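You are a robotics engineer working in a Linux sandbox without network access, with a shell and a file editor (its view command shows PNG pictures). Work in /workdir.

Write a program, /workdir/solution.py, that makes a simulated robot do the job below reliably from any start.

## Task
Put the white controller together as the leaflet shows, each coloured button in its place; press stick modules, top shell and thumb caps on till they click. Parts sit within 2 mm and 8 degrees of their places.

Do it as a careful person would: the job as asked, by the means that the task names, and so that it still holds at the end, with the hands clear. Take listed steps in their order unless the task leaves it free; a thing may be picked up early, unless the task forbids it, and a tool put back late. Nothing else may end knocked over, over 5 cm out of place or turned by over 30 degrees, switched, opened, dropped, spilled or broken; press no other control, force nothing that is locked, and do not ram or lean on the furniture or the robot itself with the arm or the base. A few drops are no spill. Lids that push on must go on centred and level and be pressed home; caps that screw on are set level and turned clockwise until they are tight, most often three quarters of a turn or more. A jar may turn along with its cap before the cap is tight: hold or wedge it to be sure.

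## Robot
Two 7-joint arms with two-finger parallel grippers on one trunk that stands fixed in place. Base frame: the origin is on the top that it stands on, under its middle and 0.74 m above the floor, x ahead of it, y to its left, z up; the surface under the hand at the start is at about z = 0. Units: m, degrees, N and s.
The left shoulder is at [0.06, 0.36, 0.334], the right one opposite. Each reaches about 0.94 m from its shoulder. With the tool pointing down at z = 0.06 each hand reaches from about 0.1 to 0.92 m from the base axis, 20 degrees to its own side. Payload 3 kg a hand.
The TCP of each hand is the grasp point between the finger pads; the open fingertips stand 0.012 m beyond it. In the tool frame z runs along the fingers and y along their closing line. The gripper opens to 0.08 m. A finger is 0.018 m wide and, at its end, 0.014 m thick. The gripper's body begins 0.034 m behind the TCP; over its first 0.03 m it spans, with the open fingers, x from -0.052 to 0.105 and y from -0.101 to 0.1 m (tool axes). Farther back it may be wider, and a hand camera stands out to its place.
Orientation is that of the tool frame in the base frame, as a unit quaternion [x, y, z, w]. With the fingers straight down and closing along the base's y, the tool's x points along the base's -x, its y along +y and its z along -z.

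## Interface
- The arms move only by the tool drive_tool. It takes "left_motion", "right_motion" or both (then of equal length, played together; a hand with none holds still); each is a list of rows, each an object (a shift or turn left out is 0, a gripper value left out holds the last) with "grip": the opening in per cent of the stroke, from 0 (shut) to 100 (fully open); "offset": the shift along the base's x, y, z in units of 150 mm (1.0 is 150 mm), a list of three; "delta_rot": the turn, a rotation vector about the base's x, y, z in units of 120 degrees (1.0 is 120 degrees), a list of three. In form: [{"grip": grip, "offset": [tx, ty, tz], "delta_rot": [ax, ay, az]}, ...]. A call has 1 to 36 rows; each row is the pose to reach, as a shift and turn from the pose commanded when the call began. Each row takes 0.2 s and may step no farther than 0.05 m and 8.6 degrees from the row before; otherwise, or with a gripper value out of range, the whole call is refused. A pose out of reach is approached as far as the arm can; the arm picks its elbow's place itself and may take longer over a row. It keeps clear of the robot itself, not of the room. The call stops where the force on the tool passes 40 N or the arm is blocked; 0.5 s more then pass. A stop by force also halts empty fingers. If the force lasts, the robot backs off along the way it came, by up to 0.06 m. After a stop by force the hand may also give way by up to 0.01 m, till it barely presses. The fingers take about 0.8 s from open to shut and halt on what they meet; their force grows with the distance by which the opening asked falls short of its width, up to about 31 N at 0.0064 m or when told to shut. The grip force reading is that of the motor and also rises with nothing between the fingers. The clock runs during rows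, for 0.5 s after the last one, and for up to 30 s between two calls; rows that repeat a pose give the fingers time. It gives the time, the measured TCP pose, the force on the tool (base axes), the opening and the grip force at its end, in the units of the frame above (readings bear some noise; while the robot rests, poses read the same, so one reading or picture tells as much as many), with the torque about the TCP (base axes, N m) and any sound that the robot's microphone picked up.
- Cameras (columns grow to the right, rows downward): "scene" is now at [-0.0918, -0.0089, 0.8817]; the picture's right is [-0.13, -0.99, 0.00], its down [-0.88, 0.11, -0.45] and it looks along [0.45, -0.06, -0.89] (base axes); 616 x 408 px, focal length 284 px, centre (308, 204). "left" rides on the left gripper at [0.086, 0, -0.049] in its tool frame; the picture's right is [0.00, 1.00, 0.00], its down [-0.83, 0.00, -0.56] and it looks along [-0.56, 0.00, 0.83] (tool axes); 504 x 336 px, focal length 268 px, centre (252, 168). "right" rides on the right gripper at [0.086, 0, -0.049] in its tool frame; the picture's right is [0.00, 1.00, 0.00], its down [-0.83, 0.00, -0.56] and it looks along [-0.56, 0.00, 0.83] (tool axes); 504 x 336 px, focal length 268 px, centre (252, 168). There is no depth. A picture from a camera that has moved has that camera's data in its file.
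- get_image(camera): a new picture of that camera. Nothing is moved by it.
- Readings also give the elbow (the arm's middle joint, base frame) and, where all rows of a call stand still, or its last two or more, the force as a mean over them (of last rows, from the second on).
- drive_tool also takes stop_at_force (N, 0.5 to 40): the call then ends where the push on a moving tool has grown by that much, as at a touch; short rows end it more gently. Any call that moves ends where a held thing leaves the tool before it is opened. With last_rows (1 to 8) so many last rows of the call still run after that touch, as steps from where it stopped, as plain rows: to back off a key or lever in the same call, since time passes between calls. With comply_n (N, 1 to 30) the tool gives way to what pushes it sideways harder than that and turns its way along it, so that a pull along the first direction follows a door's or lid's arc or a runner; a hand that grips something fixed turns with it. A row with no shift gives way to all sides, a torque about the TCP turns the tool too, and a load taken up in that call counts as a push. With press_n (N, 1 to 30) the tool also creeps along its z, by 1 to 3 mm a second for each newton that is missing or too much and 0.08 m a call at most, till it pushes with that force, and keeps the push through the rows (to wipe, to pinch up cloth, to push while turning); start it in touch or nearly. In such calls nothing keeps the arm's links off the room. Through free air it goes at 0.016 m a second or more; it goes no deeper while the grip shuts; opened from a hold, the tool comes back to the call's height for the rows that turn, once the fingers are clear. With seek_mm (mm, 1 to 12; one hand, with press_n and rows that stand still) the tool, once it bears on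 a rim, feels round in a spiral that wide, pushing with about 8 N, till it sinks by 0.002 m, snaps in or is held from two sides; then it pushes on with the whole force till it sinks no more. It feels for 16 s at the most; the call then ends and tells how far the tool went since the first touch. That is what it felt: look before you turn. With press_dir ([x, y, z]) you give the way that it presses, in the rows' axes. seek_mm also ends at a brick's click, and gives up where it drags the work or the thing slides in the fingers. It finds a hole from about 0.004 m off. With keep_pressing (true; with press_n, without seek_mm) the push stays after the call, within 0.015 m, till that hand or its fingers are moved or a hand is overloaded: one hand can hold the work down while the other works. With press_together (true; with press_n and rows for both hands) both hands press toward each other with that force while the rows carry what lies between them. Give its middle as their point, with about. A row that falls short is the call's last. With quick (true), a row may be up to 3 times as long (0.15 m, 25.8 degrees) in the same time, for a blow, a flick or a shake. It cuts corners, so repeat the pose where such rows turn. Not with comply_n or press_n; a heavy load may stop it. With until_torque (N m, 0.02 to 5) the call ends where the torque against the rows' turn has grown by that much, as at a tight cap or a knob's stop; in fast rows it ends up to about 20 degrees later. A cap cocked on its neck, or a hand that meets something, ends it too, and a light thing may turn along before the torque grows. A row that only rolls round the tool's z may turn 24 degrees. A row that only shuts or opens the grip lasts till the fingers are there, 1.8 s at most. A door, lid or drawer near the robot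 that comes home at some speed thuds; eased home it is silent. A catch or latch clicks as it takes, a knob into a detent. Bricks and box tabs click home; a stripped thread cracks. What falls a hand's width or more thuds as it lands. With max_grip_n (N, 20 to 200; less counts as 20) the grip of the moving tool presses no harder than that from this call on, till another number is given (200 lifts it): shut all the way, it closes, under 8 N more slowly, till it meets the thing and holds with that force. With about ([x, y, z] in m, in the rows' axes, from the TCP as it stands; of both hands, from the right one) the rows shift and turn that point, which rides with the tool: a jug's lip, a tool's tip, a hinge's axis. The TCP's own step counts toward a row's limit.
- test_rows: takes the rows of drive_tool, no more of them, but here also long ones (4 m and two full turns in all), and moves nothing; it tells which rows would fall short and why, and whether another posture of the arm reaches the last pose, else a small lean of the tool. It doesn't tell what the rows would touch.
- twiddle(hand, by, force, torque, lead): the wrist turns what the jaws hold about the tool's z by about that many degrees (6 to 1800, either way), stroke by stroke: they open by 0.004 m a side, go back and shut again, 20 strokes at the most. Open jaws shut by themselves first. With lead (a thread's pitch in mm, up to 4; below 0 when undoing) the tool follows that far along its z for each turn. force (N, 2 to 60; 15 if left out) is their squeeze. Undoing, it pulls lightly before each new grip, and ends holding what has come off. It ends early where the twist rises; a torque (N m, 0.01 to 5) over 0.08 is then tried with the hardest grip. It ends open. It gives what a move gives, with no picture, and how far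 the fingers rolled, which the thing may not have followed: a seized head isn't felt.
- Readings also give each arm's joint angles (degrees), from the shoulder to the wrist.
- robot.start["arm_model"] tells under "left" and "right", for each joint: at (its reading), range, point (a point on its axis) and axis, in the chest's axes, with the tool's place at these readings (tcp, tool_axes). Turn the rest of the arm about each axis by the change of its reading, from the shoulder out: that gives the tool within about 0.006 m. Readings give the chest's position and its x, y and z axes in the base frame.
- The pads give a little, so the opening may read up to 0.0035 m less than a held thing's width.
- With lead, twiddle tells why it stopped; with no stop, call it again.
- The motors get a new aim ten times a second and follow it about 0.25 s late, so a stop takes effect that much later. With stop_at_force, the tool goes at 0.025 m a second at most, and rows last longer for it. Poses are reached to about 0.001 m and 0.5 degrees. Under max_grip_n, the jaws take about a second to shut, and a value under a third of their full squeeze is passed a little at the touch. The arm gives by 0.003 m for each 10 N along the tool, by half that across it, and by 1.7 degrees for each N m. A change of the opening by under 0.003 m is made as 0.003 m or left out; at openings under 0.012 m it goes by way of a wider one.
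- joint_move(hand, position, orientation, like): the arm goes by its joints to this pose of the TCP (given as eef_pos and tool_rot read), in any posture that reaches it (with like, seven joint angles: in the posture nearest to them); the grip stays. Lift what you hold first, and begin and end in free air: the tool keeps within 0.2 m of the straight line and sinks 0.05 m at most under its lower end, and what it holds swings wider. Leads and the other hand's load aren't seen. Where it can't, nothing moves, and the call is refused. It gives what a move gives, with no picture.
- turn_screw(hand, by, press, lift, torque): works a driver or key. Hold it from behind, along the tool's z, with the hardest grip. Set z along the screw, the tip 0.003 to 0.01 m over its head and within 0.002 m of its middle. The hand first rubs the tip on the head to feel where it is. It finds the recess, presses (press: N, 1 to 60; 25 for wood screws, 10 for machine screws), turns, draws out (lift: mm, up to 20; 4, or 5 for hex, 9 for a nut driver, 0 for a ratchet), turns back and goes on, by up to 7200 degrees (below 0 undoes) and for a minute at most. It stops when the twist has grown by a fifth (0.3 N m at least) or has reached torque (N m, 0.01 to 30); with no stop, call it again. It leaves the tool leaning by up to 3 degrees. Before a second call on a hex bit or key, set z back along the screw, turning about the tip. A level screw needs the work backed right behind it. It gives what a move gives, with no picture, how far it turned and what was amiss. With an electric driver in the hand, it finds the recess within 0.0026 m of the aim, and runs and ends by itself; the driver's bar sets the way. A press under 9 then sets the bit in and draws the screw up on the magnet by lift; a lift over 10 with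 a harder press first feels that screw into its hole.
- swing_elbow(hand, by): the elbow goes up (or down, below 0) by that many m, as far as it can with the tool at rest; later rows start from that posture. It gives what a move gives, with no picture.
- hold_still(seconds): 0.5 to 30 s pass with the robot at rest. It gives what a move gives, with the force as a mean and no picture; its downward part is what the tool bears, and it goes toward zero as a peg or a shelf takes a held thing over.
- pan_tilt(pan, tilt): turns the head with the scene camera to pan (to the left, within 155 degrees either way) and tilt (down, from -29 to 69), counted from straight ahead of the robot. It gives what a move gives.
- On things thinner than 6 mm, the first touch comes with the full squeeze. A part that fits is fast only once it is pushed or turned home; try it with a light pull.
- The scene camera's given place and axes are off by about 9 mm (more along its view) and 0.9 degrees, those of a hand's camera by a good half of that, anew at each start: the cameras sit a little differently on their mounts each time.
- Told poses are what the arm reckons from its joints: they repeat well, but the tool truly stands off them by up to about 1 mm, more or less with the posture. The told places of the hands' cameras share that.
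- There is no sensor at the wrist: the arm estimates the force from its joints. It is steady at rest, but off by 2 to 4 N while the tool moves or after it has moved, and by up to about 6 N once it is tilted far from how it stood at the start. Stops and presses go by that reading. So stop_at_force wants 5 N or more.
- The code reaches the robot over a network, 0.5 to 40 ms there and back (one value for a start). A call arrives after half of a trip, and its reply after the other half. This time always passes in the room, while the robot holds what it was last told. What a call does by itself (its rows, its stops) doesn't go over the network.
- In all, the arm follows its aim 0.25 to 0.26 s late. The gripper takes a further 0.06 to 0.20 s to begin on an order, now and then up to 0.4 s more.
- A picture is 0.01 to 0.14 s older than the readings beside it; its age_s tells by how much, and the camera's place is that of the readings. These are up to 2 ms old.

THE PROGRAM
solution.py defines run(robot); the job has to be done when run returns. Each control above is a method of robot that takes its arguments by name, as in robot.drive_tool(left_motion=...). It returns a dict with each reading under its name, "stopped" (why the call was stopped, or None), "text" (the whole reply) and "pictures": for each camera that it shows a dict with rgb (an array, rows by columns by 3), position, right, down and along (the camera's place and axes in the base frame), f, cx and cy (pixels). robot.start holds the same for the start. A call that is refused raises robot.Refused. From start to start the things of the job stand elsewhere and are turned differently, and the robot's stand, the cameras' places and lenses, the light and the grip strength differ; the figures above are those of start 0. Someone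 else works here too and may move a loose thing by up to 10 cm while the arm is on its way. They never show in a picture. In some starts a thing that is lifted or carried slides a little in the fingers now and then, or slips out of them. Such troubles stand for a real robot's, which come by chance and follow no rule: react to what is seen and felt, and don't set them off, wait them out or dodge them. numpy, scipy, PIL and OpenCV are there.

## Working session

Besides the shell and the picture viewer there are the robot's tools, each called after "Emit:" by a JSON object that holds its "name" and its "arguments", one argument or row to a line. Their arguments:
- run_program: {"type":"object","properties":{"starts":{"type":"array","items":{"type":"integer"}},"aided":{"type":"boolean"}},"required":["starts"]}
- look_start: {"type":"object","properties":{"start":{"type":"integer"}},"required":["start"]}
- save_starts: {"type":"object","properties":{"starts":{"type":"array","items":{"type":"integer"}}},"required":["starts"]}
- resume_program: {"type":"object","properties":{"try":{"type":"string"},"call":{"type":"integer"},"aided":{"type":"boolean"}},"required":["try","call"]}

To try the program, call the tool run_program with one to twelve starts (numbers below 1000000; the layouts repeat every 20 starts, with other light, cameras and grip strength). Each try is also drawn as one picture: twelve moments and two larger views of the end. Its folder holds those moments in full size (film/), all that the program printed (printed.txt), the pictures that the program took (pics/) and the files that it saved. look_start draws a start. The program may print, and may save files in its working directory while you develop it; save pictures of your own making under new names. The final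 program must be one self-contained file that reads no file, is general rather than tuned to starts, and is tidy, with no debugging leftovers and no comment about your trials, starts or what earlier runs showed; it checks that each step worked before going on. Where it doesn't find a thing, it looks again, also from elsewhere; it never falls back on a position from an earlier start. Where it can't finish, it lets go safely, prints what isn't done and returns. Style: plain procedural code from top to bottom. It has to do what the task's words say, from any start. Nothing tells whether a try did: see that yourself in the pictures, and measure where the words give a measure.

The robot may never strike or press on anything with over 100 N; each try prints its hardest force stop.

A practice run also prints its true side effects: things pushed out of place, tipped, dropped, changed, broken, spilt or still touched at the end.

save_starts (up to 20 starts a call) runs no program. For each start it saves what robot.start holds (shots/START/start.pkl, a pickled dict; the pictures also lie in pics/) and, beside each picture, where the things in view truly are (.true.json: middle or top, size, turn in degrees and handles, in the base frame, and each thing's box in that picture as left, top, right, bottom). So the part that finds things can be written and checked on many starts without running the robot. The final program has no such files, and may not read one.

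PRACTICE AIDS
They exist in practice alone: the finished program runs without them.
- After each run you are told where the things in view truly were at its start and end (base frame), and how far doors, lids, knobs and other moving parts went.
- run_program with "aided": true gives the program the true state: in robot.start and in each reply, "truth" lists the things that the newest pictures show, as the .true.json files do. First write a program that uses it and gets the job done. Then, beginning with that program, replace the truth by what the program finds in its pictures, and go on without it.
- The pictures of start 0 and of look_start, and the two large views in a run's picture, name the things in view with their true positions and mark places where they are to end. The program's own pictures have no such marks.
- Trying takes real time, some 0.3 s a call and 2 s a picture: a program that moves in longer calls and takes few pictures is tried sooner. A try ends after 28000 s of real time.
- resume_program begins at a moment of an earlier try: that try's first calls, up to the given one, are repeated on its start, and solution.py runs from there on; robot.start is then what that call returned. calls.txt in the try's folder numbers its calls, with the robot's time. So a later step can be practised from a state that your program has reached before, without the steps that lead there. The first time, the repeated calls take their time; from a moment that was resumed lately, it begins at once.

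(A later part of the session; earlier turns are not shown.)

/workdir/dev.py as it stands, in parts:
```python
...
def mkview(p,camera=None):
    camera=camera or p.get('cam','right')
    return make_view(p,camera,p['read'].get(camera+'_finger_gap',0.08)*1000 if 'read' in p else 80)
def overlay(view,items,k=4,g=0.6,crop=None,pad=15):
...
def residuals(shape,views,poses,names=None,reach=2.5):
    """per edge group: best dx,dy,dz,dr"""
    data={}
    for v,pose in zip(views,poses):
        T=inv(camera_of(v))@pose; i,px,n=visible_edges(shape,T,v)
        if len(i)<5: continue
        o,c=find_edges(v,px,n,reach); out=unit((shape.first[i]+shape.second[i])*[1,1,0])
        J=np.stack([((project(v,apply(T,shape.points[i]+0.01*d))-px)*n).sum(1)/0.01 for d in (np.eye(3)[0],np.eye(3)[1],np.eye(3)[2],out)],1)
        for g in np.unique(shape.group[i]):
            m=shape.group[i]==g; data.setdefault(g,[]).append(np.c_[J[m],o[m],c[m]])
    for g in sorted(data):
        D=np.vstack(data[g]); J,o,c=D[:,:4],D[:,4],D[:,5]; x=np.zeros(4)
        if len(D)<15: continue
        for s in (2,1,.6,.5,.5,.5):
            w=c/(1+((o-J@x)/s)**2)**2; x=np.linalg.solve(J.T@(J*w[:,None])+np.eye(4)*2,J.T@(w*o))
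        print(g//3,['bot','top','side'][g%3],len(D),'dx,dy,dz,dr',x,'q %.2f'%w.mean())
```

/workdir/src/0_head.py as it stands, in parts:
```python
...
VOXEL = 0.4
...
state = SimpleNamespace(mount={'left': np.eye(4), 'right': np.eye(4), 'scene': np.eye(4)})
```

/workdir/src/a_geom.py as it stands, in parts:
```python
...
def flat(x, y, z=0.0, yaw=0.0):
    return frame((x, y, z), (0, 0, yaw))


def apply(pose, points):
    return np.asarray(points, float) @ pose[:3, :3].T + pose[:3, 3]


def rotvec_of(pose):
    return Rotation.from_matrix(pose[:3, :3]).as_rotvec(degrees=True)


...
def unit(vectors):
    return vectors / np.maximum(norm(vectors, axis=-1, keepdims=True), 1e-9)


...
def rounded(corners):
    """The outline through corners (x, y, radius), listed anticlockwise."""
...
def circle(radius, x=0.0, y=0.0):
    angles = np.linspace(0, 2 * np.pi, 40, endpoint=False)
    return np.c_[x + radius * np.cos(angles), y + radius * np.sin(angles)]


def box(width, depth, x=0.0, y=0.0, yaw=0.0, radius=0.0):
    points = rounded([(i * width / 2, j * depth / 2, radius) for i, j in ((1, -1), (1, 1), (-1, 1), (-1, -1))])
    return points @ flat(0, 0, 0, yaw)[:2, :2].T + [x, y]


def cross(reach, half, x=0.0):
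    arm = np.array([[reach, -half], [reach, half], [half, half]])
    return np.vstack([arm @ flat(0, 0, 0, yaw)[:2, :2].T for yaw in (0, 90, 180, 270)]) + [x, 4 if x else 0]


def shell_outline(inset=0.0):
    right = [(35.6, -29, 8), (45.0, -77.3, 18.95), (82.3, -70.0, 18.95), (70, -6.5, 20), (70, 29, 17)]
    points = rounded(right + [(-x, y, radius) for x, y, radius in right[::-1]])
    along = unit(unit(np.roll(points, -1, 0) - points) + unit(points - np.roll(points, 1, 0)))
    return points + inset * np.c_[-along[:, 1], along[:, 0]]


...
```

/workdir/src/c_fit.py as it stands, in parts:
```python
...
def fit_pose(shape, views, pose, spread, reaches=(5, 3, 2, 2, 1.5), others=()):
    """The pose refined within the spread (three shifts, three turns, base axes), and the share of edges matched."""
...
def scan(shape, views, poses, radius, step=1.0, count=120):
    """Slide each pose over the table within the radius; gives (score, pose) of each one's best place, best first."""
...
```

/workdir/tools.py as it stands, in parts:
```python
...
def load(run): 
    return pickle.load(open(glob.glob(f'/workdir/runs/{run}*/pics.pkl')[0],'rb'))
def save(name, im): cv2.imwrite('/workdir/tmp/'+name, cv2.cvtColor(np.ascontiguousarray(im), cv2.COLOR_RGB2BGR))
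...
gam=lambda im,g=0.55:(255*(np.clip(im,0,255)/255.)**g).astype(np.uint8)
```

View /workdir/tmp/a.png

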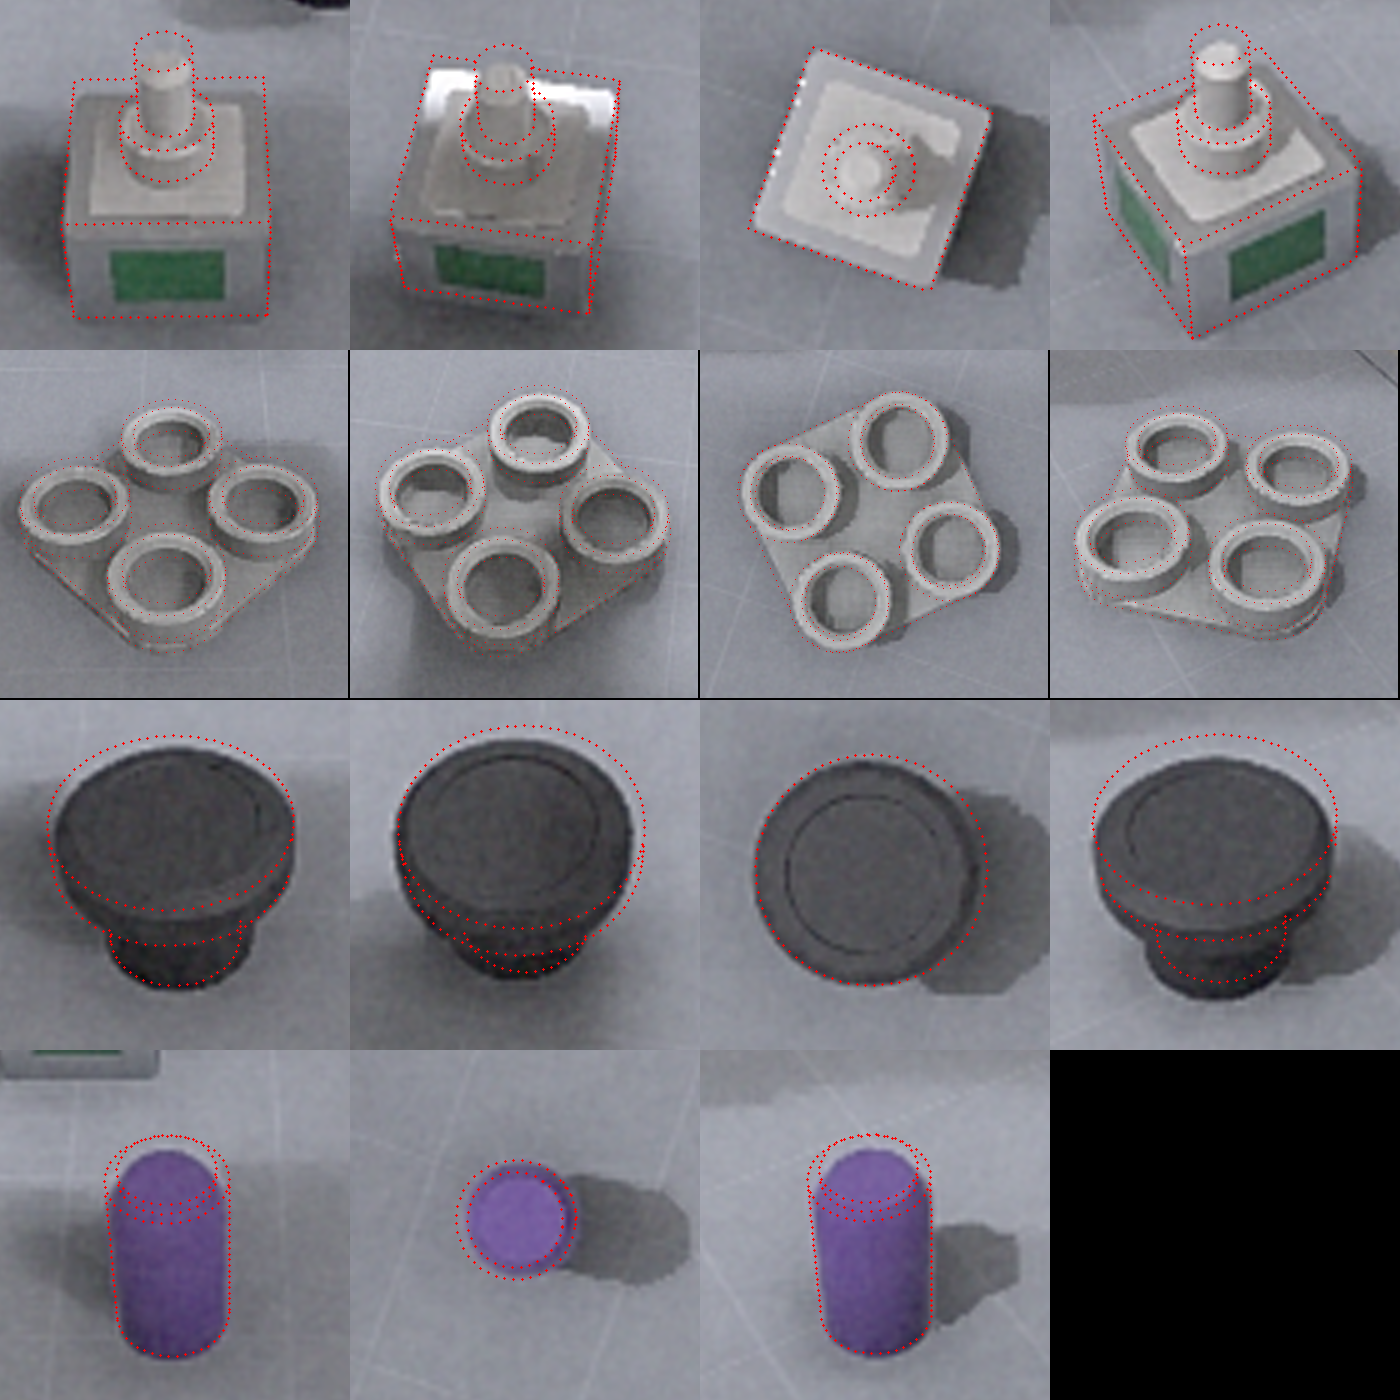

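```bash
cd /workdir && python - <<'EOF'
s=open('src/a_geom.py').read()
s=s[:s.index('def shell_outline')]
s+='''def inset(outline, by):
    along = unit(unit(np.roll(outline, -1, 0) - outline) + unit(outline - np.roll(outline, 1, 0)))
    return outline + by * np.c_[-along[:, 1], along[:, 0]]


def ribs(x, y, span, length, low, high, yaw=0.0):
    """The four ribs of a square socket, their middles span apart."""
    return [(box(1.5, length, *apply(flat(x, y, 0, yaw + side), (span / 2, 0, 0))[:2], yaw + side), low, high)
            for side in (0, 90, 180, 270)]


def edge_samples(solid, spacing):
    """Rows of point, tangent, the normals of the two faces that meet there, and whether they meet sharply."""
    outline, low, high, rise, bevel = (*solid, 0.0, 0.0)[:5]
    sides = unit(np.roll(outline, -1, 0) - outline) @ [[0, -1, 0], [1, 0, 0]]
    up = np.tile([0.0, 0.0, 1.0], (len(outline), 1))
    slopes = unit(sides * rise + up * bevel)
    rims = [(outline, low, sides, -up), (inset(outline, bevel), high, slopes if rise else sides, up)]
    rows = []
    for rim, z, first, second in rims + ([(outline, high - rise, sides, slopes)] if rise else []):
        loop = np.c_[np.vstack([rim, rim[:1]]), np.full(len(rim) + 1, z)]
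        lengths = np.r_[0, np.cumsum(norm(np.diff(loop, axis=0), axis=1))]
        for s in np.arange(spacing / 2, lengths[-1], spacing):
            k = np.searchsorted(lengths, s) - 1
            tangent = unit(loop[k + 1] - loop[k])
            rows.append(np.r_[loop[k] + tangent * (s - lengths[k]), tangent, first[k], second[k], first[k] @ second[k] < 0.8, GROUP(z)])
    for corner, side, before in zip(outline, sides, np.roll(sides, 1, 0)):
        for z in np.arange(low + 0.9, high - rise - 0.5, spacing) if high - low > 2.5 else ():
            rows.append(np.r_[corner, z, 0, 0, 1, side, before, side @ before < 0.8, 99])
    return np.array(rows)


def build(solids, spacing=1.0):
    """Edge samples and a voxel grid of a part made of prisms: (outline, low, high), and for a bevelled top also
    the bevel's height and width. Clockwise outlines are holes."""
    rows = np.vstack([edge_samples(solid, spacing) + np.r_[np.zeros(13), 100 * k] for k, solid in enumerate(solids)])
    least, most = rows[:, :3].min(0), rows[:, :3].max(0)
    grid = np.zeros(((most - least + 2) / VOXEL).astype(int)[::-1], np.uint8)
    for solid in solids:
        outline, low, high, rise, bevel = (*solid, 0.0, 0.0)[:5]
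        filled = cv2.contourArea(outline.astype(np.float32), True) > 0
        for z, layer in zip(least[2] - 1 + VOXEL * np.arange(len(grid)), grid):
            if low - VOXEL / 2 <= z <= high + VOXEL / 2:
                cut = inset(outline, np.interp(z, [high - rise, high], [0, bevel])) if rise else outline
                cv2.fillPoly(layer, [np.round((cut - least[:2] + 1) / VOXEL * 16).astype(np.int32)], int(filled), shift=4)
    return SimpleNamespace(points=rows[:, :3], tangents=rows[:, 3:6], first=rows[:, 6:9], second=rows[:, 9:12],
                           sharp=rows[:, 12] > 0, group=rows[:, 13].astype(int), corner=least - 1,
                           grid=ndimage.binary_erosion(grid), middle=(least + most) / 2, size=most - least)


def GROUP(z):
    return int(round(z * 2)) + 4
'''
open('src/a_geom.py','w').write(s)
s=open('dev.py').read()
s=s.replace("print(g//3,['bot','top','side'][g%3],","print(g//100,'side' if g%100==99 else 'z%.1f'%((g%100-4)/2),")
s=s.replace("    for g in sorted(data):","    for g in sorted(data):\n        if names is not None and g//100 not in names: continue")
open('dev.py','w').write(s)
EOF
cat > src/b_models.py <<'EOF'
def make_shapes():
    half = [(35.6, -29, 8), (45.0, -77.3, 18.95), (82.3, -70.0, 18.95), (70, -6.5, 20), (70, 29, 17)]
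    outline = rounded(half + [(-x, y, radius) for x, y, radius in half[::-1]])
    lower = [(outline, 0, 12.6), (inset(outline, 2.4)[::-1], 2.9, 12.6)]
    for x in (-58.5, 58.5):
        lower += [(circle(12.6, x, -48), 2.9, 8.5), (circle(10.5, x, -48)[::-1], 2.9, 8.5)]
    lower += [(circle(3.3, x, y), 2.9, 13.7) for x, y in ((-54, 9), (54, 9), (-31.8, -18), (31.8, -18))]
    lower += [(circle(3.9, x, 20), 2.9, 13.7) for x in (-30, 24)] + [(circle(1.5, x, 20), 13.7, 19.5) for x in (-30, 24)]
    lower += [(box(32, 1.4, 0, y), 2.9, 6.2) for y in (-19.3, 13.3)] + [(box(1.4, 21, x, -3), 2.9, 6.2) for x in (-24.6, 24.6)]
    lower += [(box(14, 2, 0, -25.3), 9.3, 16.6)] + [(box(12, 2, x, 25.2), 9.3, 16.6) for x in (-44, 44)] + [(box(2, 12, x, 3), 9.3, 16.6) for x in (-66.1, 66.1)]
    top = [(outline, 0, 18.3), (cross(12.8, 4.7, -42)[::-1], 15.7, 18.3)] + [(circle(7.9, x, -13)[::-1], 15.7, 18.3) for x in (-15, 15)]
    top += [(circle(5.5, x, y)[::-1], 15.7, 18.3) for x, y in ((29.5, 4), (54.5, 4), (42, 16.5), (42, -8.5))]
    board = [(box(126, 46, radius=10), 0, 3.6)] + [(circle(2.1, x, 20)[::-1], 0, 3.6) for x in (-30, 24)]
    board += ribs(-42, 4, 24.6, 15, 3.6, 6.1) + ribs(-15, -13, 18.7, 11, 3.6, 5.6) + ribs(15, -13, 18.7, 11, 3.6, 5.6) + ribs(42, 4, 35.7, 14, 3.6, 6.1, 45)
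    board += [(box(11, 11, -3, 11), 3.6, 4.2), (box(9, 6, -3, 20), 3.6, 4.6)]
    weight = circle(8.8)
    motor = [(circle(10), 0, 18), (circle(10.02), 10, 14), (weight[weight[:, 0] > -1.5], 19, 23.5)]
    module = [(box(16, 16), 0, 11.7), (box(9, 16.1), 2, 9), (box(16.1, 9), 2, 9), (box(12, 12), 11.7, 12.5), (circle(3.4), 12.5, 15.5), (circle(2.0), 15.5, 22)]
    pad = [(box(33, 33, yaw=45, radius=7), 0, 2)]
    for x, y in ((12.5, 0), (0, 12.5), (-12.5, 0), (0, -12.5)):
        pad += [(circle(7.0, x, y), 2, 6.5), (circle(5.2, x, y)[::-1], 2, 6.5, 0.8, 0.8)]
    return {'lower shell': build(lower, 2.0), 'top shell': build(top, 2.0), 'board': build(board, 1.5),
            'battery': build([(box(46, 30, radius=0.5), 0, 8)]), 'motor': build(motor), 'module': build(module, 0.7),
            'direction pad': build([(box(22, 22, radius=1), 0, 3), (cross(12, 4), 3, 18.5)]), 'button pad': build(pad),
            'button': build([(circle(4.5), 0, 17, 1.5, 1.0)], 0.7),
            'cap': build([(circle(6), 0, 9.5), (circle(9.5), 9.5, 14, 1.5, 1.5)], 0.7)}
EOF
cat > m3.py <<'EOF'
from dev import *
import sys
S=make_shapes()
jobs={'module':('009','mod',flat(314,-98.5,6.2,-90)),'button pad':('009','pad',flat(374,-193,6.2,-90)),'cap':('009','cap',flat(258,-149,6.2,0)),'button':('009','but',flat(354.5,-88.4,6.2,0)),
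 'motor':('008','motor',flat(398,-93,6,-167)),'battery':('008','bat',flat(453,-48,6,-166)),'direction pad':('008','dpad',flat(195,-234,-1,-86)),'board':('008','board',flat(270.7,228.5,6,129)),'top shell':('008','top',flat(419,212,6,-90)),'lower shell':('008','shell',flat(337,32,6,-90))}
ims=[]
for shape in sys.argv[1:]:
    run,name,pose=jobs[shape]; A=load(run); state.mount['right']=np.load('mount%s.npy'%run)
    V=[mkview(p) for p in A if p['name']==name]
    pose=scan(S[shape],V,[pose@flat(0,0,0,a) for a in ((0,90,180,270) if shape=='motor' else (0,))],6)[0][1]; pose,m=fit_pose(S[shape],V,pose,[3,3,1,0,0,3],(3,2,2)); print(shape,pose[:3,3],rotvec_of(pose),m)
    residuals(S[shape],V,[pose]*len(V),reach=2.5,names=range(3) if shape=='button pad' else range(8) if 'shell' in shape else None)
    c=116 if shape in ('button pad','battery') else 70
    ims+=[overlay(v,[(S[shape],pose)],k=350//c,crop=c) for v in V[:4]]
save('a.png',grid(ims,4))
EOF
python m3.py module 'button pad' cap button
```

```text
module [314.21 -98.51   5.94] [  0.     0.   -89.55] 0.5948121594995661
0 z0.0 114 dx,dy,dz,dr [ 0.06  0.08 -0.1  -0.13] q 0.52
0 z11.5 346 dx,dy,dz,dr [-0.02  0.06 -0.15  0.1 ] q 0.53
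0 side 120 dx,dy,dz,dr [ 0.05  0.11  0.   -0.31] q 0.46
1 z2.0 40 dx,dy,dz,dr [-0.06  0.19  1.01 -0.21] q 0.45
1 z9.0 69 dx,dy,dz,dr [-0.15  0.03  1.08  0.07] q 0.75
1 side 48 dx,dy,dz,dr [-0.02 -0.01  0.    0.02] q 0.66
2 z2.0 28 dx,dy,dz,dr [-0.08 -0.02  0.17 -0.42] q 0.72
2 z9.0 70 dx,dy,dz,dr [ 0.01 -0.12  1.06  0.11] q 0.52
2 side 40 dx,dy,dz,dr [ 0.06 -0.17 -0.   -0.  ] q 0.66
3 z11.5 86 dx,dy,dz,dr [-0.05  0.11  0.17 -0.15] q 0.61
3 z12.5 258 dx,dy,dz,dr [-0.03  0.08 -0.33  0.05] q 0.56
4 z12.5 48 dx,dy,dz,dr [ 0.    0.09 -0.58 -0.06] q 0.46
4 z15.5 102 dx,dy,dz,dr [0.1  0.03 0.15 0.09] q 0.41
4 side 18 dx,dy,dz,dr [ 0.2  -0.04 -0.   -0.09] q 0.36
5 z15.5 33 dx,dy,dz,dr [-0.08  0.15  0.36 -0.14] q 0.21
5 z22.0 72 dx,dy,dz,dr [ 0.02  0.01 -0.11  0.  ] q 0.55
5 side 48 dx,dy,dz,dr [-0.05 -0.16  0.    0.03] q 0.55
button pad [ 374.31 -193.44    5.84] [  0.     0.   -89.83] 0.5961077497937973
0 z0.0 154 dx,dy,dz,dr [ 0.05 -0.07 -0.02 -0.23] q 0.41
0 z2.0 356 dx,dy,dz,dr [-0.03 -0.04 -0.04 -0.09] q 0.49
1 z2.0 71 dx,dy,dz,dr [0.07 0.01 0.13 0.07] q 0.44
1 z6.5 176 dx,dy,dz,dr [ 0.05 -0.01 -0.24  0.21] q 0.60
1 side 18 dx,dy,dz,dr [-0.12 -0.11  0.   -0.04] q 0.45
2 z2.0 72 dx,dy,dz,dr [ 0.12 -0.    0.19 -0.15] q 0.35
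2 z5.5 132 dx,dy,dz,dr [ 0.1   0.01 -0.05  0.21] q 0.64
2 z6.5 152 dx,dy,dz,dr [-0.01 -0.1   0.15  0.32] q 0.32
2 side 16 dx,dy,dz,dr [-0.01 -0.01  0.    0.34] q 0.60
cap [ 258.34 -148.65    6.66] [ 0.    0.   -0.24] 0.6992547424183727
0 z0.0 71 dx,dy,dz,dr [-0.01 -0.01 -0.    0.33] q 0.69
1 z9.5 110 dx,dy,dz,dr [-0.12 -0.07 -0.05 -0.1 ] q 0.58
1 z12.5 310 dx,dy,dz,dr [ 0.03  0.01  0.01 -0.05] q 0.60
1 z14.0 288 dx,dy,dz,dr [0.07 0.04 0.01 0.15] q 0.47
1 side 15 dx,dy,dz,dr [-0.17  0.01  0.   -0.07] q 0.69
button [354.59 -88.46   5.92] [ 0.    0.   -0.42] 0.7288436380833079
0 z0.0 46 dx,dy,dz,dr [-0.06 -0.01  0.24 -0.  ] q 0.86
0 z15.5 51 dx,dy,dz,dr [ 0.06 -0.18 -0.45 -0.  ] q 0.58
0 z17.0 93 dx,dy,dz,dr [ 0.01 -0.11 -0.1   0.01] q 0.42
0 side 84 dx,dy,dz,dr [ 0.    0.05 -0.   -0.01] q 0.72
```

View /workdir/tmp/a.png

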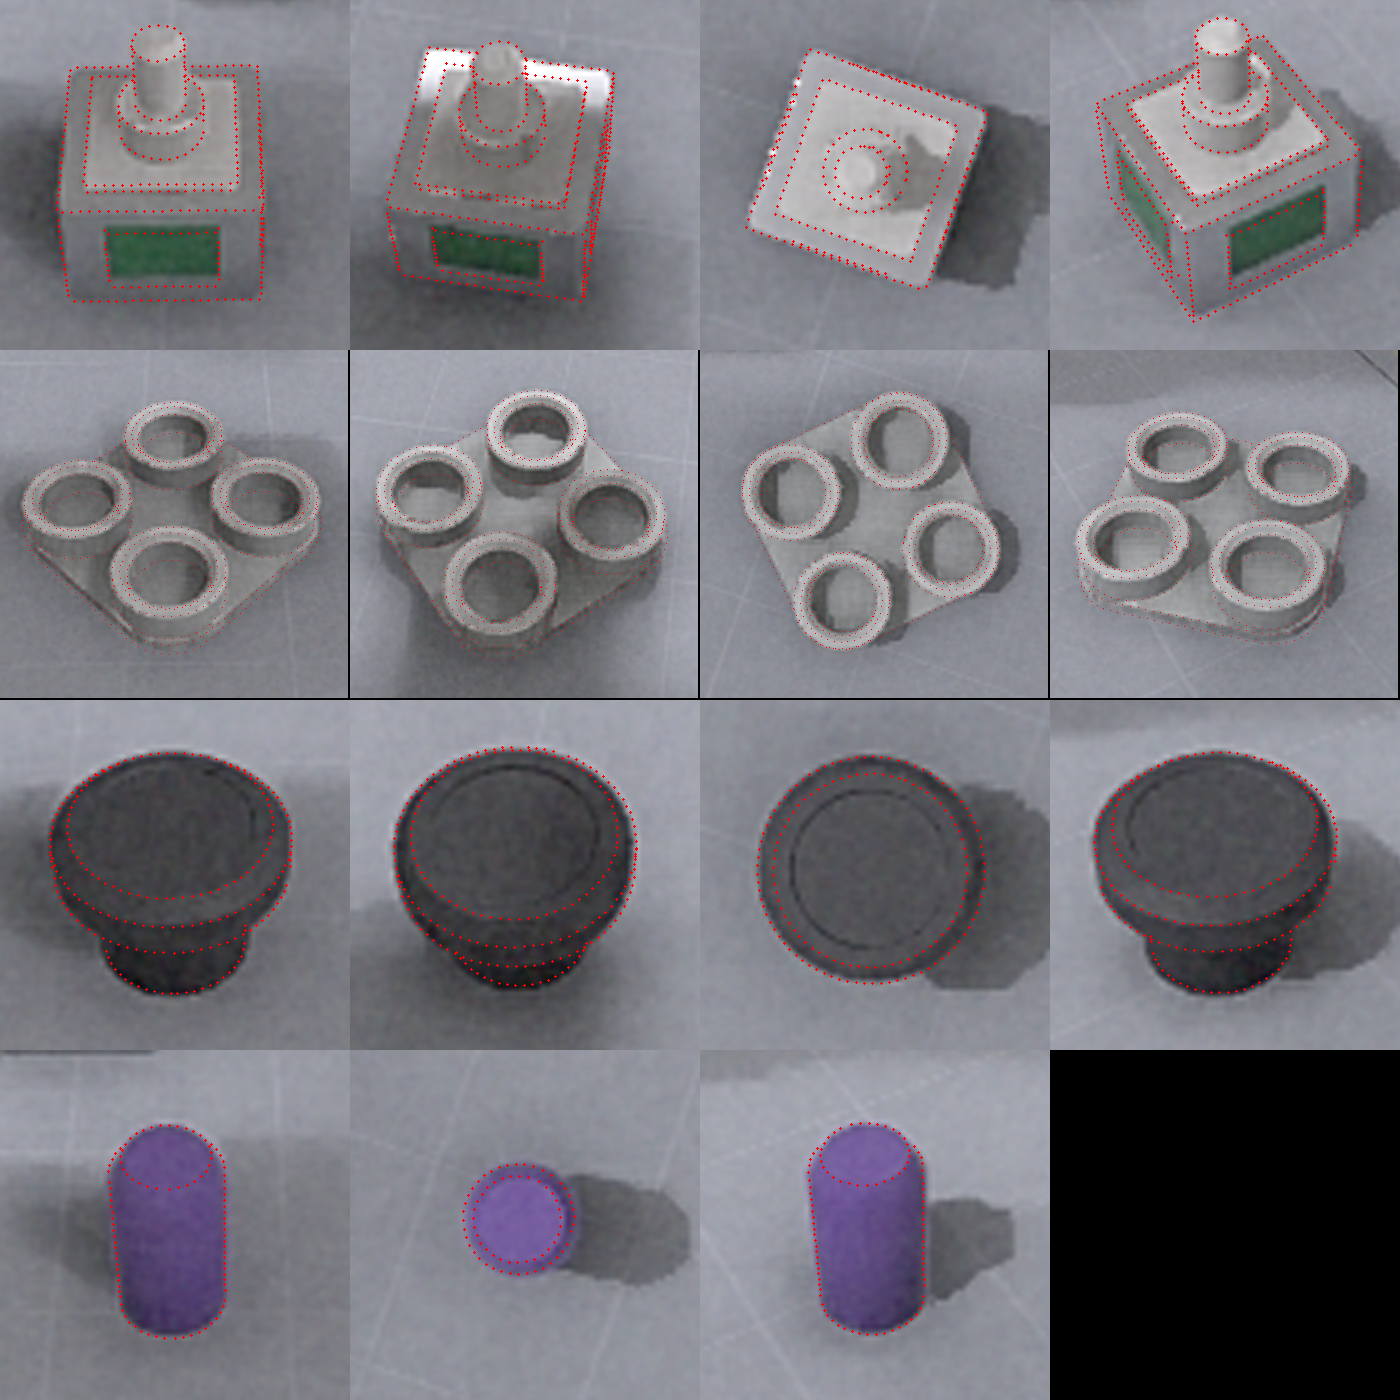

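```bash
cd /workdir && python - <<'EOF'
s=open('src/b_models.py').read()
s=s.replace("[(box(16, 16), 0, 11.7), (box(9, 16.1), 2, 9), (box(16.1, 9), 2, 9), (box(12, 12), 11.7, 12.5), (circle(3.4), 12.5, 15.5)","[(box(16, 16), 0, 11.5), (box(9, 16.1), 3, 10), (box(16.1, 9), 3, 10), (box(12, 12), 11.5, 12), (circle(3.4), 12, 15.5)")
s=s.replace("box(33, 33, yaw=45, radius=7)","box(32.7, 32.7, yaw=45, radius=7.4)").replace("(circle(7.0, x, y), 2, 6.5), (circle(5.2, x, y)[::-1], 2, 6.5, 0.8, 0.8)","(circle(7.2, x, y), 2, 6.3), (circle(5.0, x, y)[::-1], 2, 6.3, 0.8, 0.7)")
s=s.replace("0, 17, 1.5, 1.0","0, 17, 2.0, 1.0").replace("(circle(6), 0, 9.5), (circle(9.5), 9.5, 14, 1.5, 1.5)","(circle(6), 0, 10), (circle(9.5), 10, 14.4, 1.5, 1.4)")
open('src/b_models.py','w').write(s)
EOF
python m3.py cap 'top shell' 'lower shell' board; python m3.py motor battery 'direction pad'
```

```text
cap [ 258.36 -148.64    6.25] [ 0.    0.   -0.07] 0.7359356245893435
0 z0.0 71 dx,dy,dz,dr [-0.01 -0.04  0.21  0.22] q 0.68
1 z10.0 110 dx,dy,dz,dr [-0.15 -0.08 -0.13 -0.09] q 0.56
1 z13.0 301 dx,dy,dz,dr [ 0.02 -0.01  0.02 -0.05] q 0.59
1 z14.5 292 dx,dy,dz,dr [0.06 0.03 0.02 0.05] q 0.47
1 side 16 dx,dy,dz,dr [-0.16  0.01 -0.   -0.07] q 0.66
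top shell [419.1  211.96   6.07] [ -0.    -0.   -90.03] 0.8064409501161394
0 z0.0 453 dx,dy,dz,dr [-0.03  0.11  0.01  0.2 ] q 0.71
0 z18.5 2029 dx,dy,dz,dr [-0.    0.04 -0.09  0.1 ] q 0.63
0 side 80 dx,dy,dz,dr [-0.04 -0.09 -0.    0.07] q 0.46
1 z15.5 243 dx,dy,dz,dr [-0.26  0.28 -0.34 -0.06] q 0.62
1 z18.5 459 dx,dy,dz,dr [ 0.04 -0.06  0.16  0.06] q 0.60
1 side 54 dx,dy,dz,dr [-0.18  0.2  -0.   -0.25] q 0.41
2 z15.5 127 dx,dy,dz,dr [-0.1   0.03  0.02 -0.05] q 0.53
2 z18.5 225 dx,dy,dz,dr [-0.08  0.05 -0.05 -0.04] q 0.61
3 z15.5 133 dx,dy,dz,dr [-0.    0.03 -0.13 -0.11] q 0.61
3 z18.5 223 dx,dy,dz,dr [ 0.01  0.02 -0.02  0.06] q 0.52
4 z15.5 73 dx,dy,dz,dr [ 0.    0.06 -0.1  -0.05] q 0.61
4 z18.5 136 dx,dy,dz,dr [0.02 0.02 0.06 0.1 ] q 0.63
5 z15.5 72 dx,dy,dz,dr [-0.03  0.01 -0.16 -0.11] q 0.53
5 z18.5 136 dx,dy,dz,dr [ 0.02  0.02 -0.    0.04] q 0.57
6 z15.5 69 dx,dy,dz,dr [ 0.06  0.06 -0.22 -0.14] q 0.48
6 z18.5 136 dx,dy,dz,dr [-0.01  0.09 -0.03  0.08] q 0.68
7 z15.5 74 dx,dy,dz,dr [ 0.02  0.07 -0.03 -0.06] q 0.52
7 z18.5 136 dx,dy,dz,dr [-0.04  0.06 -0.06  0.02] q 0.63
lower shell [337.08  31.91   5.98] [ -0.    -0.   -90.01] 0.6764585896959758
0 z0.0 1014 dx,dy,dz,dr [ 0.04  0.02 -0.04  0.03] q 0.60
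0 z12.5 3593 dx,dy,dz,dr [-0.   -0.02  0.04  0.04] q 0.56
0 side 134 dx,dy,dz,dr [ 0.14  0.05  0.   -0.01] q 0.59
1 z3.0 2489 dx,dy,dz,dr [-0.01 -0.02 -0.12  0.02] q 0.46
1 z12.5 3399 dx,dy,dz,dr [ 0.02 -0.01  0.09  0.11] q 0.64
1 side 364 dx,dy,dz,dr [ 0.03 -0.06  0.    0.07] q 0.22
2 z3.0 210 dx,dy,dz,dr [-0.05  0.03  0.18 -0.11] q 0.57
2 z8.5 601 dx,dy,dz,dr [-0.16  0.06  0.17  0.01] q 0.56
2 side 75 dx,dy,dz,dr [-0.18 -0.07  0.   -0.14] q 0.40
3 z3.0 252 dx,dy,dz,dr [ 0.04 -0.01  0.63  0.15] q 0.46
3 z8.5 495 dx,dy,dz,dr [ 0.02  0.03 -0.65  0.09] q 0.39
3 side 58 dx,dy,dz,dr [ 0.03 -0.    0.   -0.23] q 0.43
4 z3.0 210 dx,dy,dz,dr [ 0.07 -0.04  0.16  0.04] q 0.50
4 z8.5 560 dx,dy,dz,dr [-0.03 -0.01  0.05 -0.02] q 0.66
4 side 59 dx,dy,dz,dr [-0.02  0.01  0.   -0.16] q 0.43
5 z3.0 243 dx,dy,dz,dr [-0.05 -0.    0.37  0.1 ] q 0.46
5 z8.5 462 dx,dy,dz,dr [ 0.03 -0.06 -0.76  0.23] q 0.52
5 side 54 dx,dy,dz,dr [0.25 0.06 0.   0.07] q 0.42
6 z3.0 71 dx,dy,dz,dr [-0.09  0.08  0.01 -0.03] q 0.58
6 z13.5 153 dx,dy,dz,dr [-0.08  0.09 -0.02  0.18] q 0.66
6 side 132 dx,dy,dz,dr [ 0.1  -0.03 -0.   -0.02] q 0.51
7 z3.0 72 dx,dy,dz,dr [0.03 0.05 0.08 0.08] q 0.61
7 z13.5 144 dx,dy,dz,dr [ 0.08  0.09 -0.2   0.18] q 0.58
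7 side 119 dx,dy,dz,dr [-0.04  0.01  0.   -0.  ] q 0.35
board [270.77 228.58   6.28] [  0.     0.   129.33] 0.5990226356606148
0 z0.0 457 dx,dy,dz,dr [0.08 0.1  0.98 0.04] q 0.37
0 z3.5 2141 dx,dy,dz,dr [-0.   -0.01 -0.24  0.18] q 0.55
0 side 24 dx,dy,dz,dr [ 0.11 -0.15  0.    0.19] q 0.24
1 z0.0 42 dx,dy,dz,dr [ 0.11  0.16 -0.18  0.07] q 0.31
1 z3.5 90 dx,dy,dz,dr [-0.05 -0.26 -0.33  0.06] q 0.66
1 side 30 dx,dy,dz,dr [-0.05 -0.22 -0.    0.24] q 0.53
2 z0.0 46 dx,dy,dz,dr [-0.11  0.03  0.18 -0.13] q 0.23
2 z3.5 99 dx,dy,dz,dr [-0.03 -0.31 -0.25  0.04] q 0.62
2 side 31 dx,dy,dz,dr [ 0.02 -0.25 -0.    0.17] q 0.42
3 z3.5 93 dx,dy,dz,dr [-0.09 -0.21  0.17  0.29] q 0.65
3 z6.0 213 dx,dy,dz,dr [-0.05 -0.22  0.04  0.23] q 0.59
4 z3.5 109 dx,dy,dz,dr [-0.16 -0.2  -0.24  0.19] q 0.58
4 z6.0 218 dx,dy,dz,dr [-0.08 -0.01  0.26  0.08] q 0.51
5 z3.5 95 dx,dy,dz,dr [-0.07 -0.23  0.14  0.34] q 0.69
5 z6.0 198 dx,dy,dz,dr [-0.09 -0.2  -0.22  0.33] q 0.50
6 z3.5 99 dx,dy,dz,dr [-0.12 -0.25 -0.27  0.1 ] q 0.65
6 z6.0 198 dx,dy,dz,dr [-0.15 -0.28 -0.27  0.27] q 0.46
7 z3.5 93 dx,dy,dz,dr [-0.31 -0.27 -0.06  0.03] q 0.70
7 z5.5 187 dx,dy,dz,dr [-0.3  -0.16  0.12  0.01] q 0.39
8 z3.5 82 dx,dy,dz,dr [-0.11 -0.06  0.23 -0.19] q 0.50
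8 z5.5 187 dx,dy,dz,dr [ 0.02 -0.    0.03 -0.36] q 0.28
9 z3.5 94 dx,dy,dz,dr [ 0.21 -0.3   0.02  0.02] q 0.69
9 z5.5 187 dx,dy,dz,dr [ 0.16 -0.18  0.15 -0.01] q 0.46
10 z3.5 98 dx,dy,dz,dr [-0.06 -0.09 -0.24  0.05] q 0.67
10 z5.5 187 dx,dy,dz,dr [-0.03  0.1  -0.12  0.2 ] q 0.52
11 z3.5 96 dx,dy,dz,dr [-0.27 -0.39 -0.01  0.05] q 0.73
11 z5.5 187 dx,dy,dz,dr [ 0.16 -0.12 -0.18 -0.22] q 0.27
12 z3.5 82 dx,dy,dz,dr [-0.17  0.04  0.13 -0.32] q 0.42
12 z5.5 187 dx,dy,dz,dr [-0.09 -0.09  0.2  -0.22] q 0.38
13 z3.5 91 dx,dy,dz,dr [ 0.15 -0.33  0.16  0.07] q 0.62
13 z5.5 187 dx,dy,dz,dr [ 0.13 -0.17  0.31  0.03] q 0.46
14 z3.5 98 dx,dy,dz,dr [ 0.29 -0.4   0.05  0.4 ] q 0.79
14 z5.5 187 dx,dy,dz,dr [0.01 0.28 0.01 0.04] q 0.41
15 z3.5 106 dx,dy,dz,dr [-0.13 -0.59  0.15  0.09] q 0.49
15 z6.0 231 dx,dy,dz,dr [ 0.1  -0.17 -0.27 -0.01] q 0.31
16 z3.5 112 dx,dy,dz,dr [ 0.27 -0.42  0.34  0.07] q 0.58
16 z6.0 231 dx,dy,dz,dr [ 0.32 -0.26  0.05 -0.05] q 0.36
17 z3.5 113 dx,dy,dz,dr [ 0.34 -0.23  0.3   0.12] q 0.67
17 z6.0 231 dx,dy,dz,dr [ 0.15  0.12 -0.05  0.04] q 0.43
18 z3.5 116 dx,dy,dz,dr [-0.35  0.17  0.37 -0.01] q 0.66
18 z6.0 231 dx,dy,dz,dr [-0.05  0.2  -0.05 -0.6 ] q 0.36
19 z3.5 137 dx,dy,dz,dr [-0.09 -0.1  -0.06  0.11] q 0.71
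19 z4.0 319 dx,dy,dz,dr [-0.07  0.   -0.27  0.23] q 0.53
20 z3.5 90 dx,dy,dz,dr [0.02 0.16 0.88 0.22] q 0.61
20 z4.5 220 dx,dy,dz,dr [-0.02  0.11 -0.13  0.16] q 0.66
motor [398.78 -93.12   5.94] [  -0.     -0.   -167.07] 0.4832466038378694
0 z0.0 81 dx,dy,dz,dr [ 0.46 -0.16  0.17 -0.02] q 0.55
0 z18.0 215 dx,dy,dz,dr [ 0.    0.08 -0.38 -0.16] q 0.34
0 side 102 dx,dy,dz,dr [ 0.36 -0.03 -0.    0.03] q 0.55
1 z10.0 83 dx,dy,dz,dr [ 0.5  -0.13  0.5  -0.09] q 0.73
1 z14.0 119 dx,dy,dz,dr [ 0.5  -0.08  0.23 -0.11] q 0.55
1 side 18 dx,dy,dz,dr [ 0.43 -0.23 -0.   -0.16] q 0.41
2 z19.0 80 dx,dy,dz,dr [-0.21 -0.1  -0.14 -0.13] q 0.49
2 z23.5 192 dx,dy,dz,dr [-0.23  0.28  0.09 -0.18] q 0.44
2 side 25 dx,dy,dz,dr [-0.23 -0.25 -0.   -0.28] q 0.40
battery [453.1  -47.98   5.74] [  -0.     -0.   -166.28] 0.8963745975804861
0 z0.0 75 dx,dy,dz,dr [-0.04  0.05  0.02 -0.08] q 0.88
0 z8.0 302 dx,dy,dz,dr [ 0.05 -0.03  0.04 -0.01] q 0.81
direction pad [ 195.48 -234.24   -2.17] [  0.     0.   -85.86] 0.6334348479270716
0 z0.0 71 dx,dy,dz,dr [ 0.08  0.06 -0.2  -0.03] q 0.61
0 z3.0 177 dx,dy,dz,dr [ 0.   -0.12 -0.47  0.27] q 0.49
1 z3.0 95 dx,dy,dz,dr [-0.33  0.23  0.18 -0.2 ] q 0.30
1 z18.5 384 dx,dy,dz,dr [ 0.03 -0.01 -0.01  0.06] q 0.60
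1 side 175 dx,dy,dz,dr [-0.12  0.18  0.   -0.24] q 0.40
```

View /workdir/tmp/a.png

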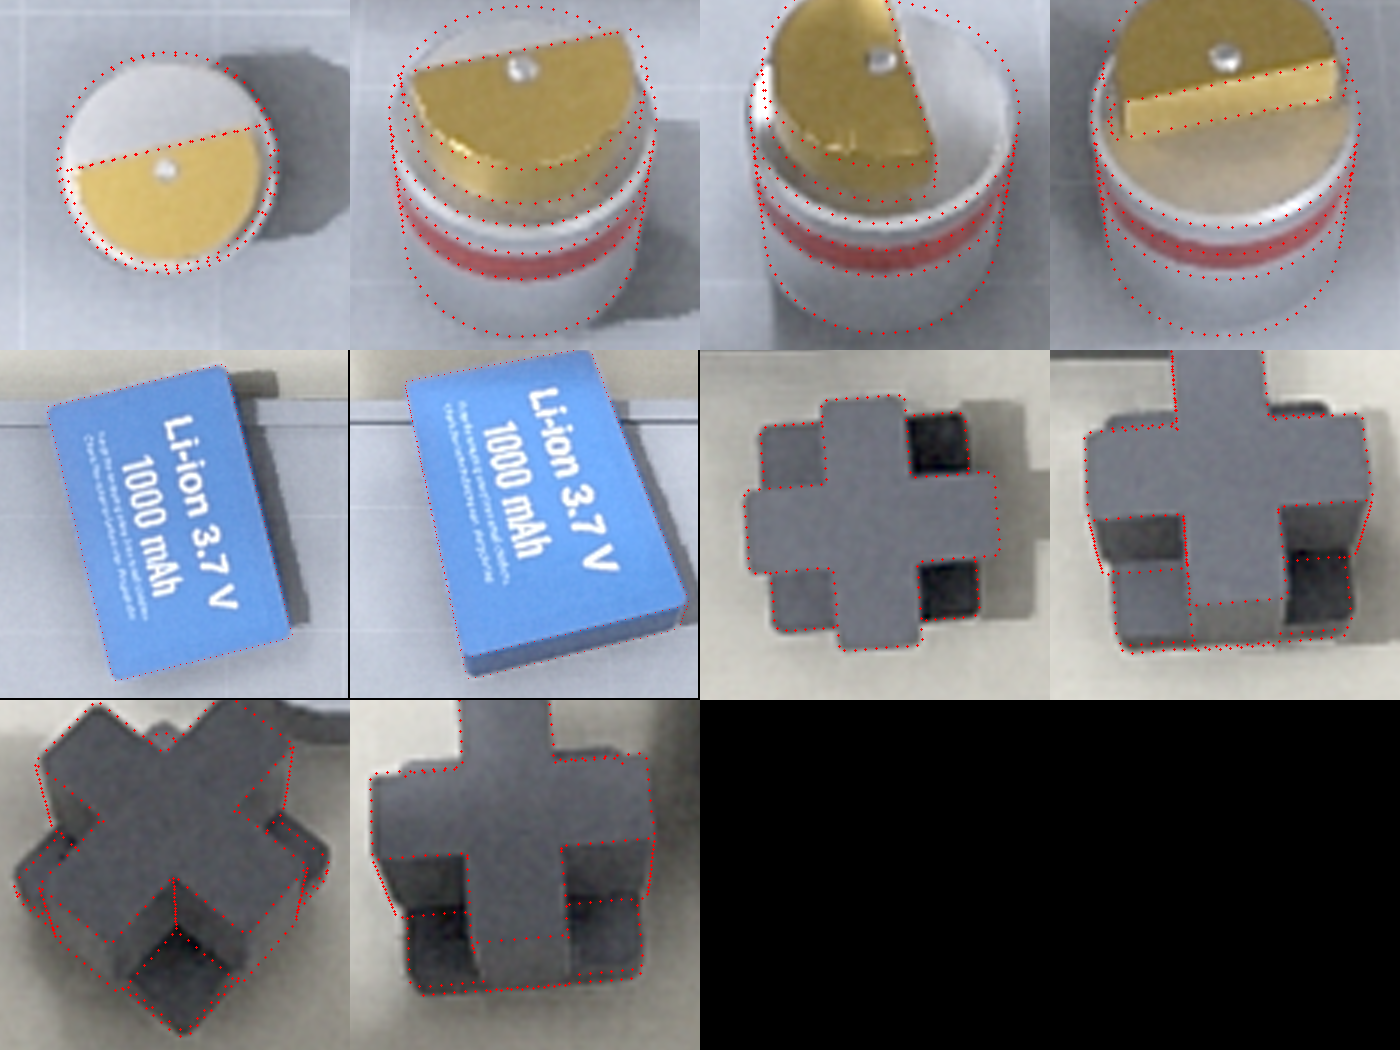

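```bash
cd /workdir && python - <<'EOF'
s=open('src/b_models.py').read()
s=s.replace("""    weight = circle(8.8)
    motor = [(circle(10), 0, 18), (circle(10.02), 10, 14), (weight[weight[:, 0] > -1.5], 19, 23.5)]""","""    weight = circle(8.4)[np.r_[-11:12]] + 0.0
    weight[[0, -1], 0] = -2.0
    motor = [(circle(10), 0, 18, 0.7, 0.7), (circle(10.02), 10.5, 14.2), (weight, 19, 23.5)]""")
s=s.replace("(box(22, 22, radius=1), 0, 3), (cross(12, 4), 3, 18.5)","(box(22.2, 22.2, radius=1.5), 0, 2.5), (cross(12, 4), 2.5, 18.5)")
s=s.replace("(box(126, 46, radius=10), 0, 3.6)","(box(126.3, 46.3, 0, 0.22, radius=10), 1.3, 3.6)").replace("[::-1], 0, 3.6) for x in (-30, 24)]","[::-1], 1.3, 3.6) for x in (-30, 24)]")
s=s.replace("(circle(10.5, x, -48)[::-1], 2.9, 8.5)","(circle(10.5, x, -48)[::-1], 2.9, 8.5, 0.8, 0.7)")
s=s.replace("ribs(-15, -13, 18.7, 11, 3.6, 5.6) + ribs(15, -13, 18.7, 11, 3.6, 5.6) + ribs(42, 4, 35.7,","ribs(-15, -13, 18.3, 11, 3.6, 5.6) + ribs(15, -13, 18.3, 11, 3.6, 5.6) + ribs(42, 4, 35.4,")
s=s.replace("(circle(3.3, x, y), 2.9","(circle(3.5, x, y), 2.9")
open('src/b_models.py','w').write(s)
EOF
python m3.py motor board | grep -v side; python -c "
from tools import *
A=[p for p in load('009') if p['name']=='leaf']
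B=[p for p in load('008') if p['name']=='board']
a=gam(A[0]['rgb'],0.7)[::-1,::-1][190:310,160:345]; b=gam(A[4]['rgb'],0.7)[::-1,::-1][20:140,140:335]
save('a.png',grid([up(a,4),up(b,4)]+[up(gam(p['rgb'],0.6)[::-1,::-1][48:288,60:440],2) for p in (B[2],B[6])],2))
"
```

```text
motor [398.33 -93.16   5.85] [  -0.     -0.   -167.34] 0.6277412352497945
0 z0.0 78 dx,dy,dz,dr [ 0.03 -0.11  0.25 -0.03] q 0.57
0 z17.5 214 dx,dy,dz,dr [ 0.07  0.07 -0.41 -0.07] q 0.49
0 z18.0 193 dx,dy,dz,dr [ 0.01 -0.11 -0.17  0.12] q 0.52
1 z10.5 80 dx,dy,dz,dr [ 0.05 -0.05  0.26 -0.02] q 0.79
1 z14.0 123 dx,dy,dz,dr [ 0.05 -0.02  0.14 -0.1 ] q 0.58
2 z19.0 76 dx,dy,dz,dr [-0.12 -0.17 -0.02 -0.21] q 0.60
2 z23.5 188 dx,dy,dz,dr [-0.17  0.15  0.2  -0.3 ] q 0.53
board [270.94 228.7    6.16] [  0.     0.   129.28] 0.6658199195213571
0 z1.5 453 dx,dy,dz,dr [ 0.   -0.05  0.02 -0.15] q 0.34
0 z3.5 2221 dx,dy,dz,dr [ 0.01 -0.01 -0.14  0.05] q 0.54
1 z1.5 46 dx,dy,dz,dr [-0.04  0.06  0.31 -0.06] q 0.35
1 z3.5 90 dx,dy,dz,dr [-0.05 -0.08 -0.21  0.05] q 0.66
2 z1.5 52 dx,dy,dz,dr [-0.09 -0.07  0.09 -0.25] q 0.31
2 z3.5 99 dx,dy,dz,dr [-0.04 -0.08 -0.14  0.03] q 0.62
3 z3.5 93 dx,dy,dz,dr [-0.08 -0.09  0.28  0.28] q 0.65
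3 z6.0 212 dx,dy,dz,dr [-0.04 -0.03  0.14  0.22] q 0.59
4 z3.5 109 dx,dy,dz,dr [-0.19 -0.04 -0.13  0.2 ] q 0.62
4 z6.0 217 dx,dy,dz,dr [-0.16  0.03  0.08  0.2 ] q 0.47
5 z3.5 95 dx,dy,dz,dr [-0.06 -0.13  0.23  0.33] q 0.74
5 z6.0 198 dx,dy,dz,dr [-0.06 -0.09 -0.15  0.32] q 0.48
6 z3.5 99 dx,dy,dz,dr [-0.11 -0.07 -0.19  0.09] q 0.66
6 z6.0 198 dx,dy,dz,dr [-0.13 -0.12 -0.08  0.26] q 0.48
7 z3.5 93 dx,dy,dz,dr [-0.09 -0.08  0.01  0.  ] q 0.72
7 z5.5 187 dx,dy,dz,dr [-0.15 -0.07  0.07  0.05] q 0.39
8 z3.5 89 dx,dy,dz,dr [-0.12 -0.19 -0.09  0.05] q 0.44
8 z5.5 187 dx,dy,dz,dr [-0.13 -0.26 -0.1  -0.01] q 0.43
9 z3.5 94 dx,dy,dz,dr [ 0.03 -0.1   0.06 -0.01] q 0.71
9 z5.5 187 dx,dy,dz,dr [ 0.01 -0.04  0.23 -0.01] q 0.44
10 z3.5 98 dx,dy,dz,dr [-0.04 -0.11 -0.12  0.07] q 0.66
10 z5.5 187 dx,dy,dz,dr [ 0.    0.11 -0.    0.2 ] q 0.52
11 z3.5 96 dx,dy,dz,dr [-0.04 -0.19  0.12  0.05] q 0.73
11 z5.5 187 dx,dy,dz,dr [-0.2  -0.19 -0.14  0.07] q 0.38
12 z3.5 89 dx,dy,dz,dr [-0.07 -0.09 -0.12 -0.05] q 0.51
12 z5.5 187 dx,dy,dz,dr [ 0.08 -0.21 -0.13  0.03] q 0.50
13 z3.5 91 dx,dy,dz,dr [-0.02 -0.1   0.28  0.07] q 0.61
13 z5.5 187 dx,dy,dz,dr [0.07 0.01 0.2  0.04] q 0.48
14 z3.5 98 dx,dy,dz,dr [ 0.28 -0.36  0.14  0.4 ] q 0.81
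14 z5.5 187 dx,dy,dz,dr [0.06 0.3  0.12 0.05] q 0.43
15 z3.5 111 dx,dy,dz,dr [ 0.03 -0.38  0.43  0.21] q 0.77
15 z6.0 231 dx,dy,dz,dr [-0.08 -0.15  0.12  0.05] q 0.29
16 z3.5 110 dx,dy,dz,dr [ 0.17 -0.14  0.21 -0.05] q 0.57
16 z6.0 231 dx,dy,dz,dr [ 0.19 -0.15 -0.02 -0.  ] q 0.44
17 z3.5 107 dx,dy,dz,dr [ 0.29 -0.12  0.42  0.12] q 0.67
17 z6.0 231 dx,dy,dz,dr [0.12 0.21 0.03 0.02] q 0.43
18 z3.5 119 dx,dy,dz,dr [-0.23  0.28  0.45 -0.02] q 0.68
18 z6.0 231 dx,dy,dz,dr [-0.08  0.15 -0.07 -0.63] q 0.36
19 z3.5 113 dx,dy,dz,dr [-0.09  0.08  0.04  0.08] q 0.73
19 z4.0 319 dx,dy,dz,dr [-0.07  0.2  -0.18  0.23] q 0.54
20 z3.5 68 dx,dy,dz,dr [-0.03  0.51  0.72 -0.03] q 0.65
20 z4.5 220 dx,dy,dz,dr [-0.01  0.32  0.01  0.15] q 0.68
```

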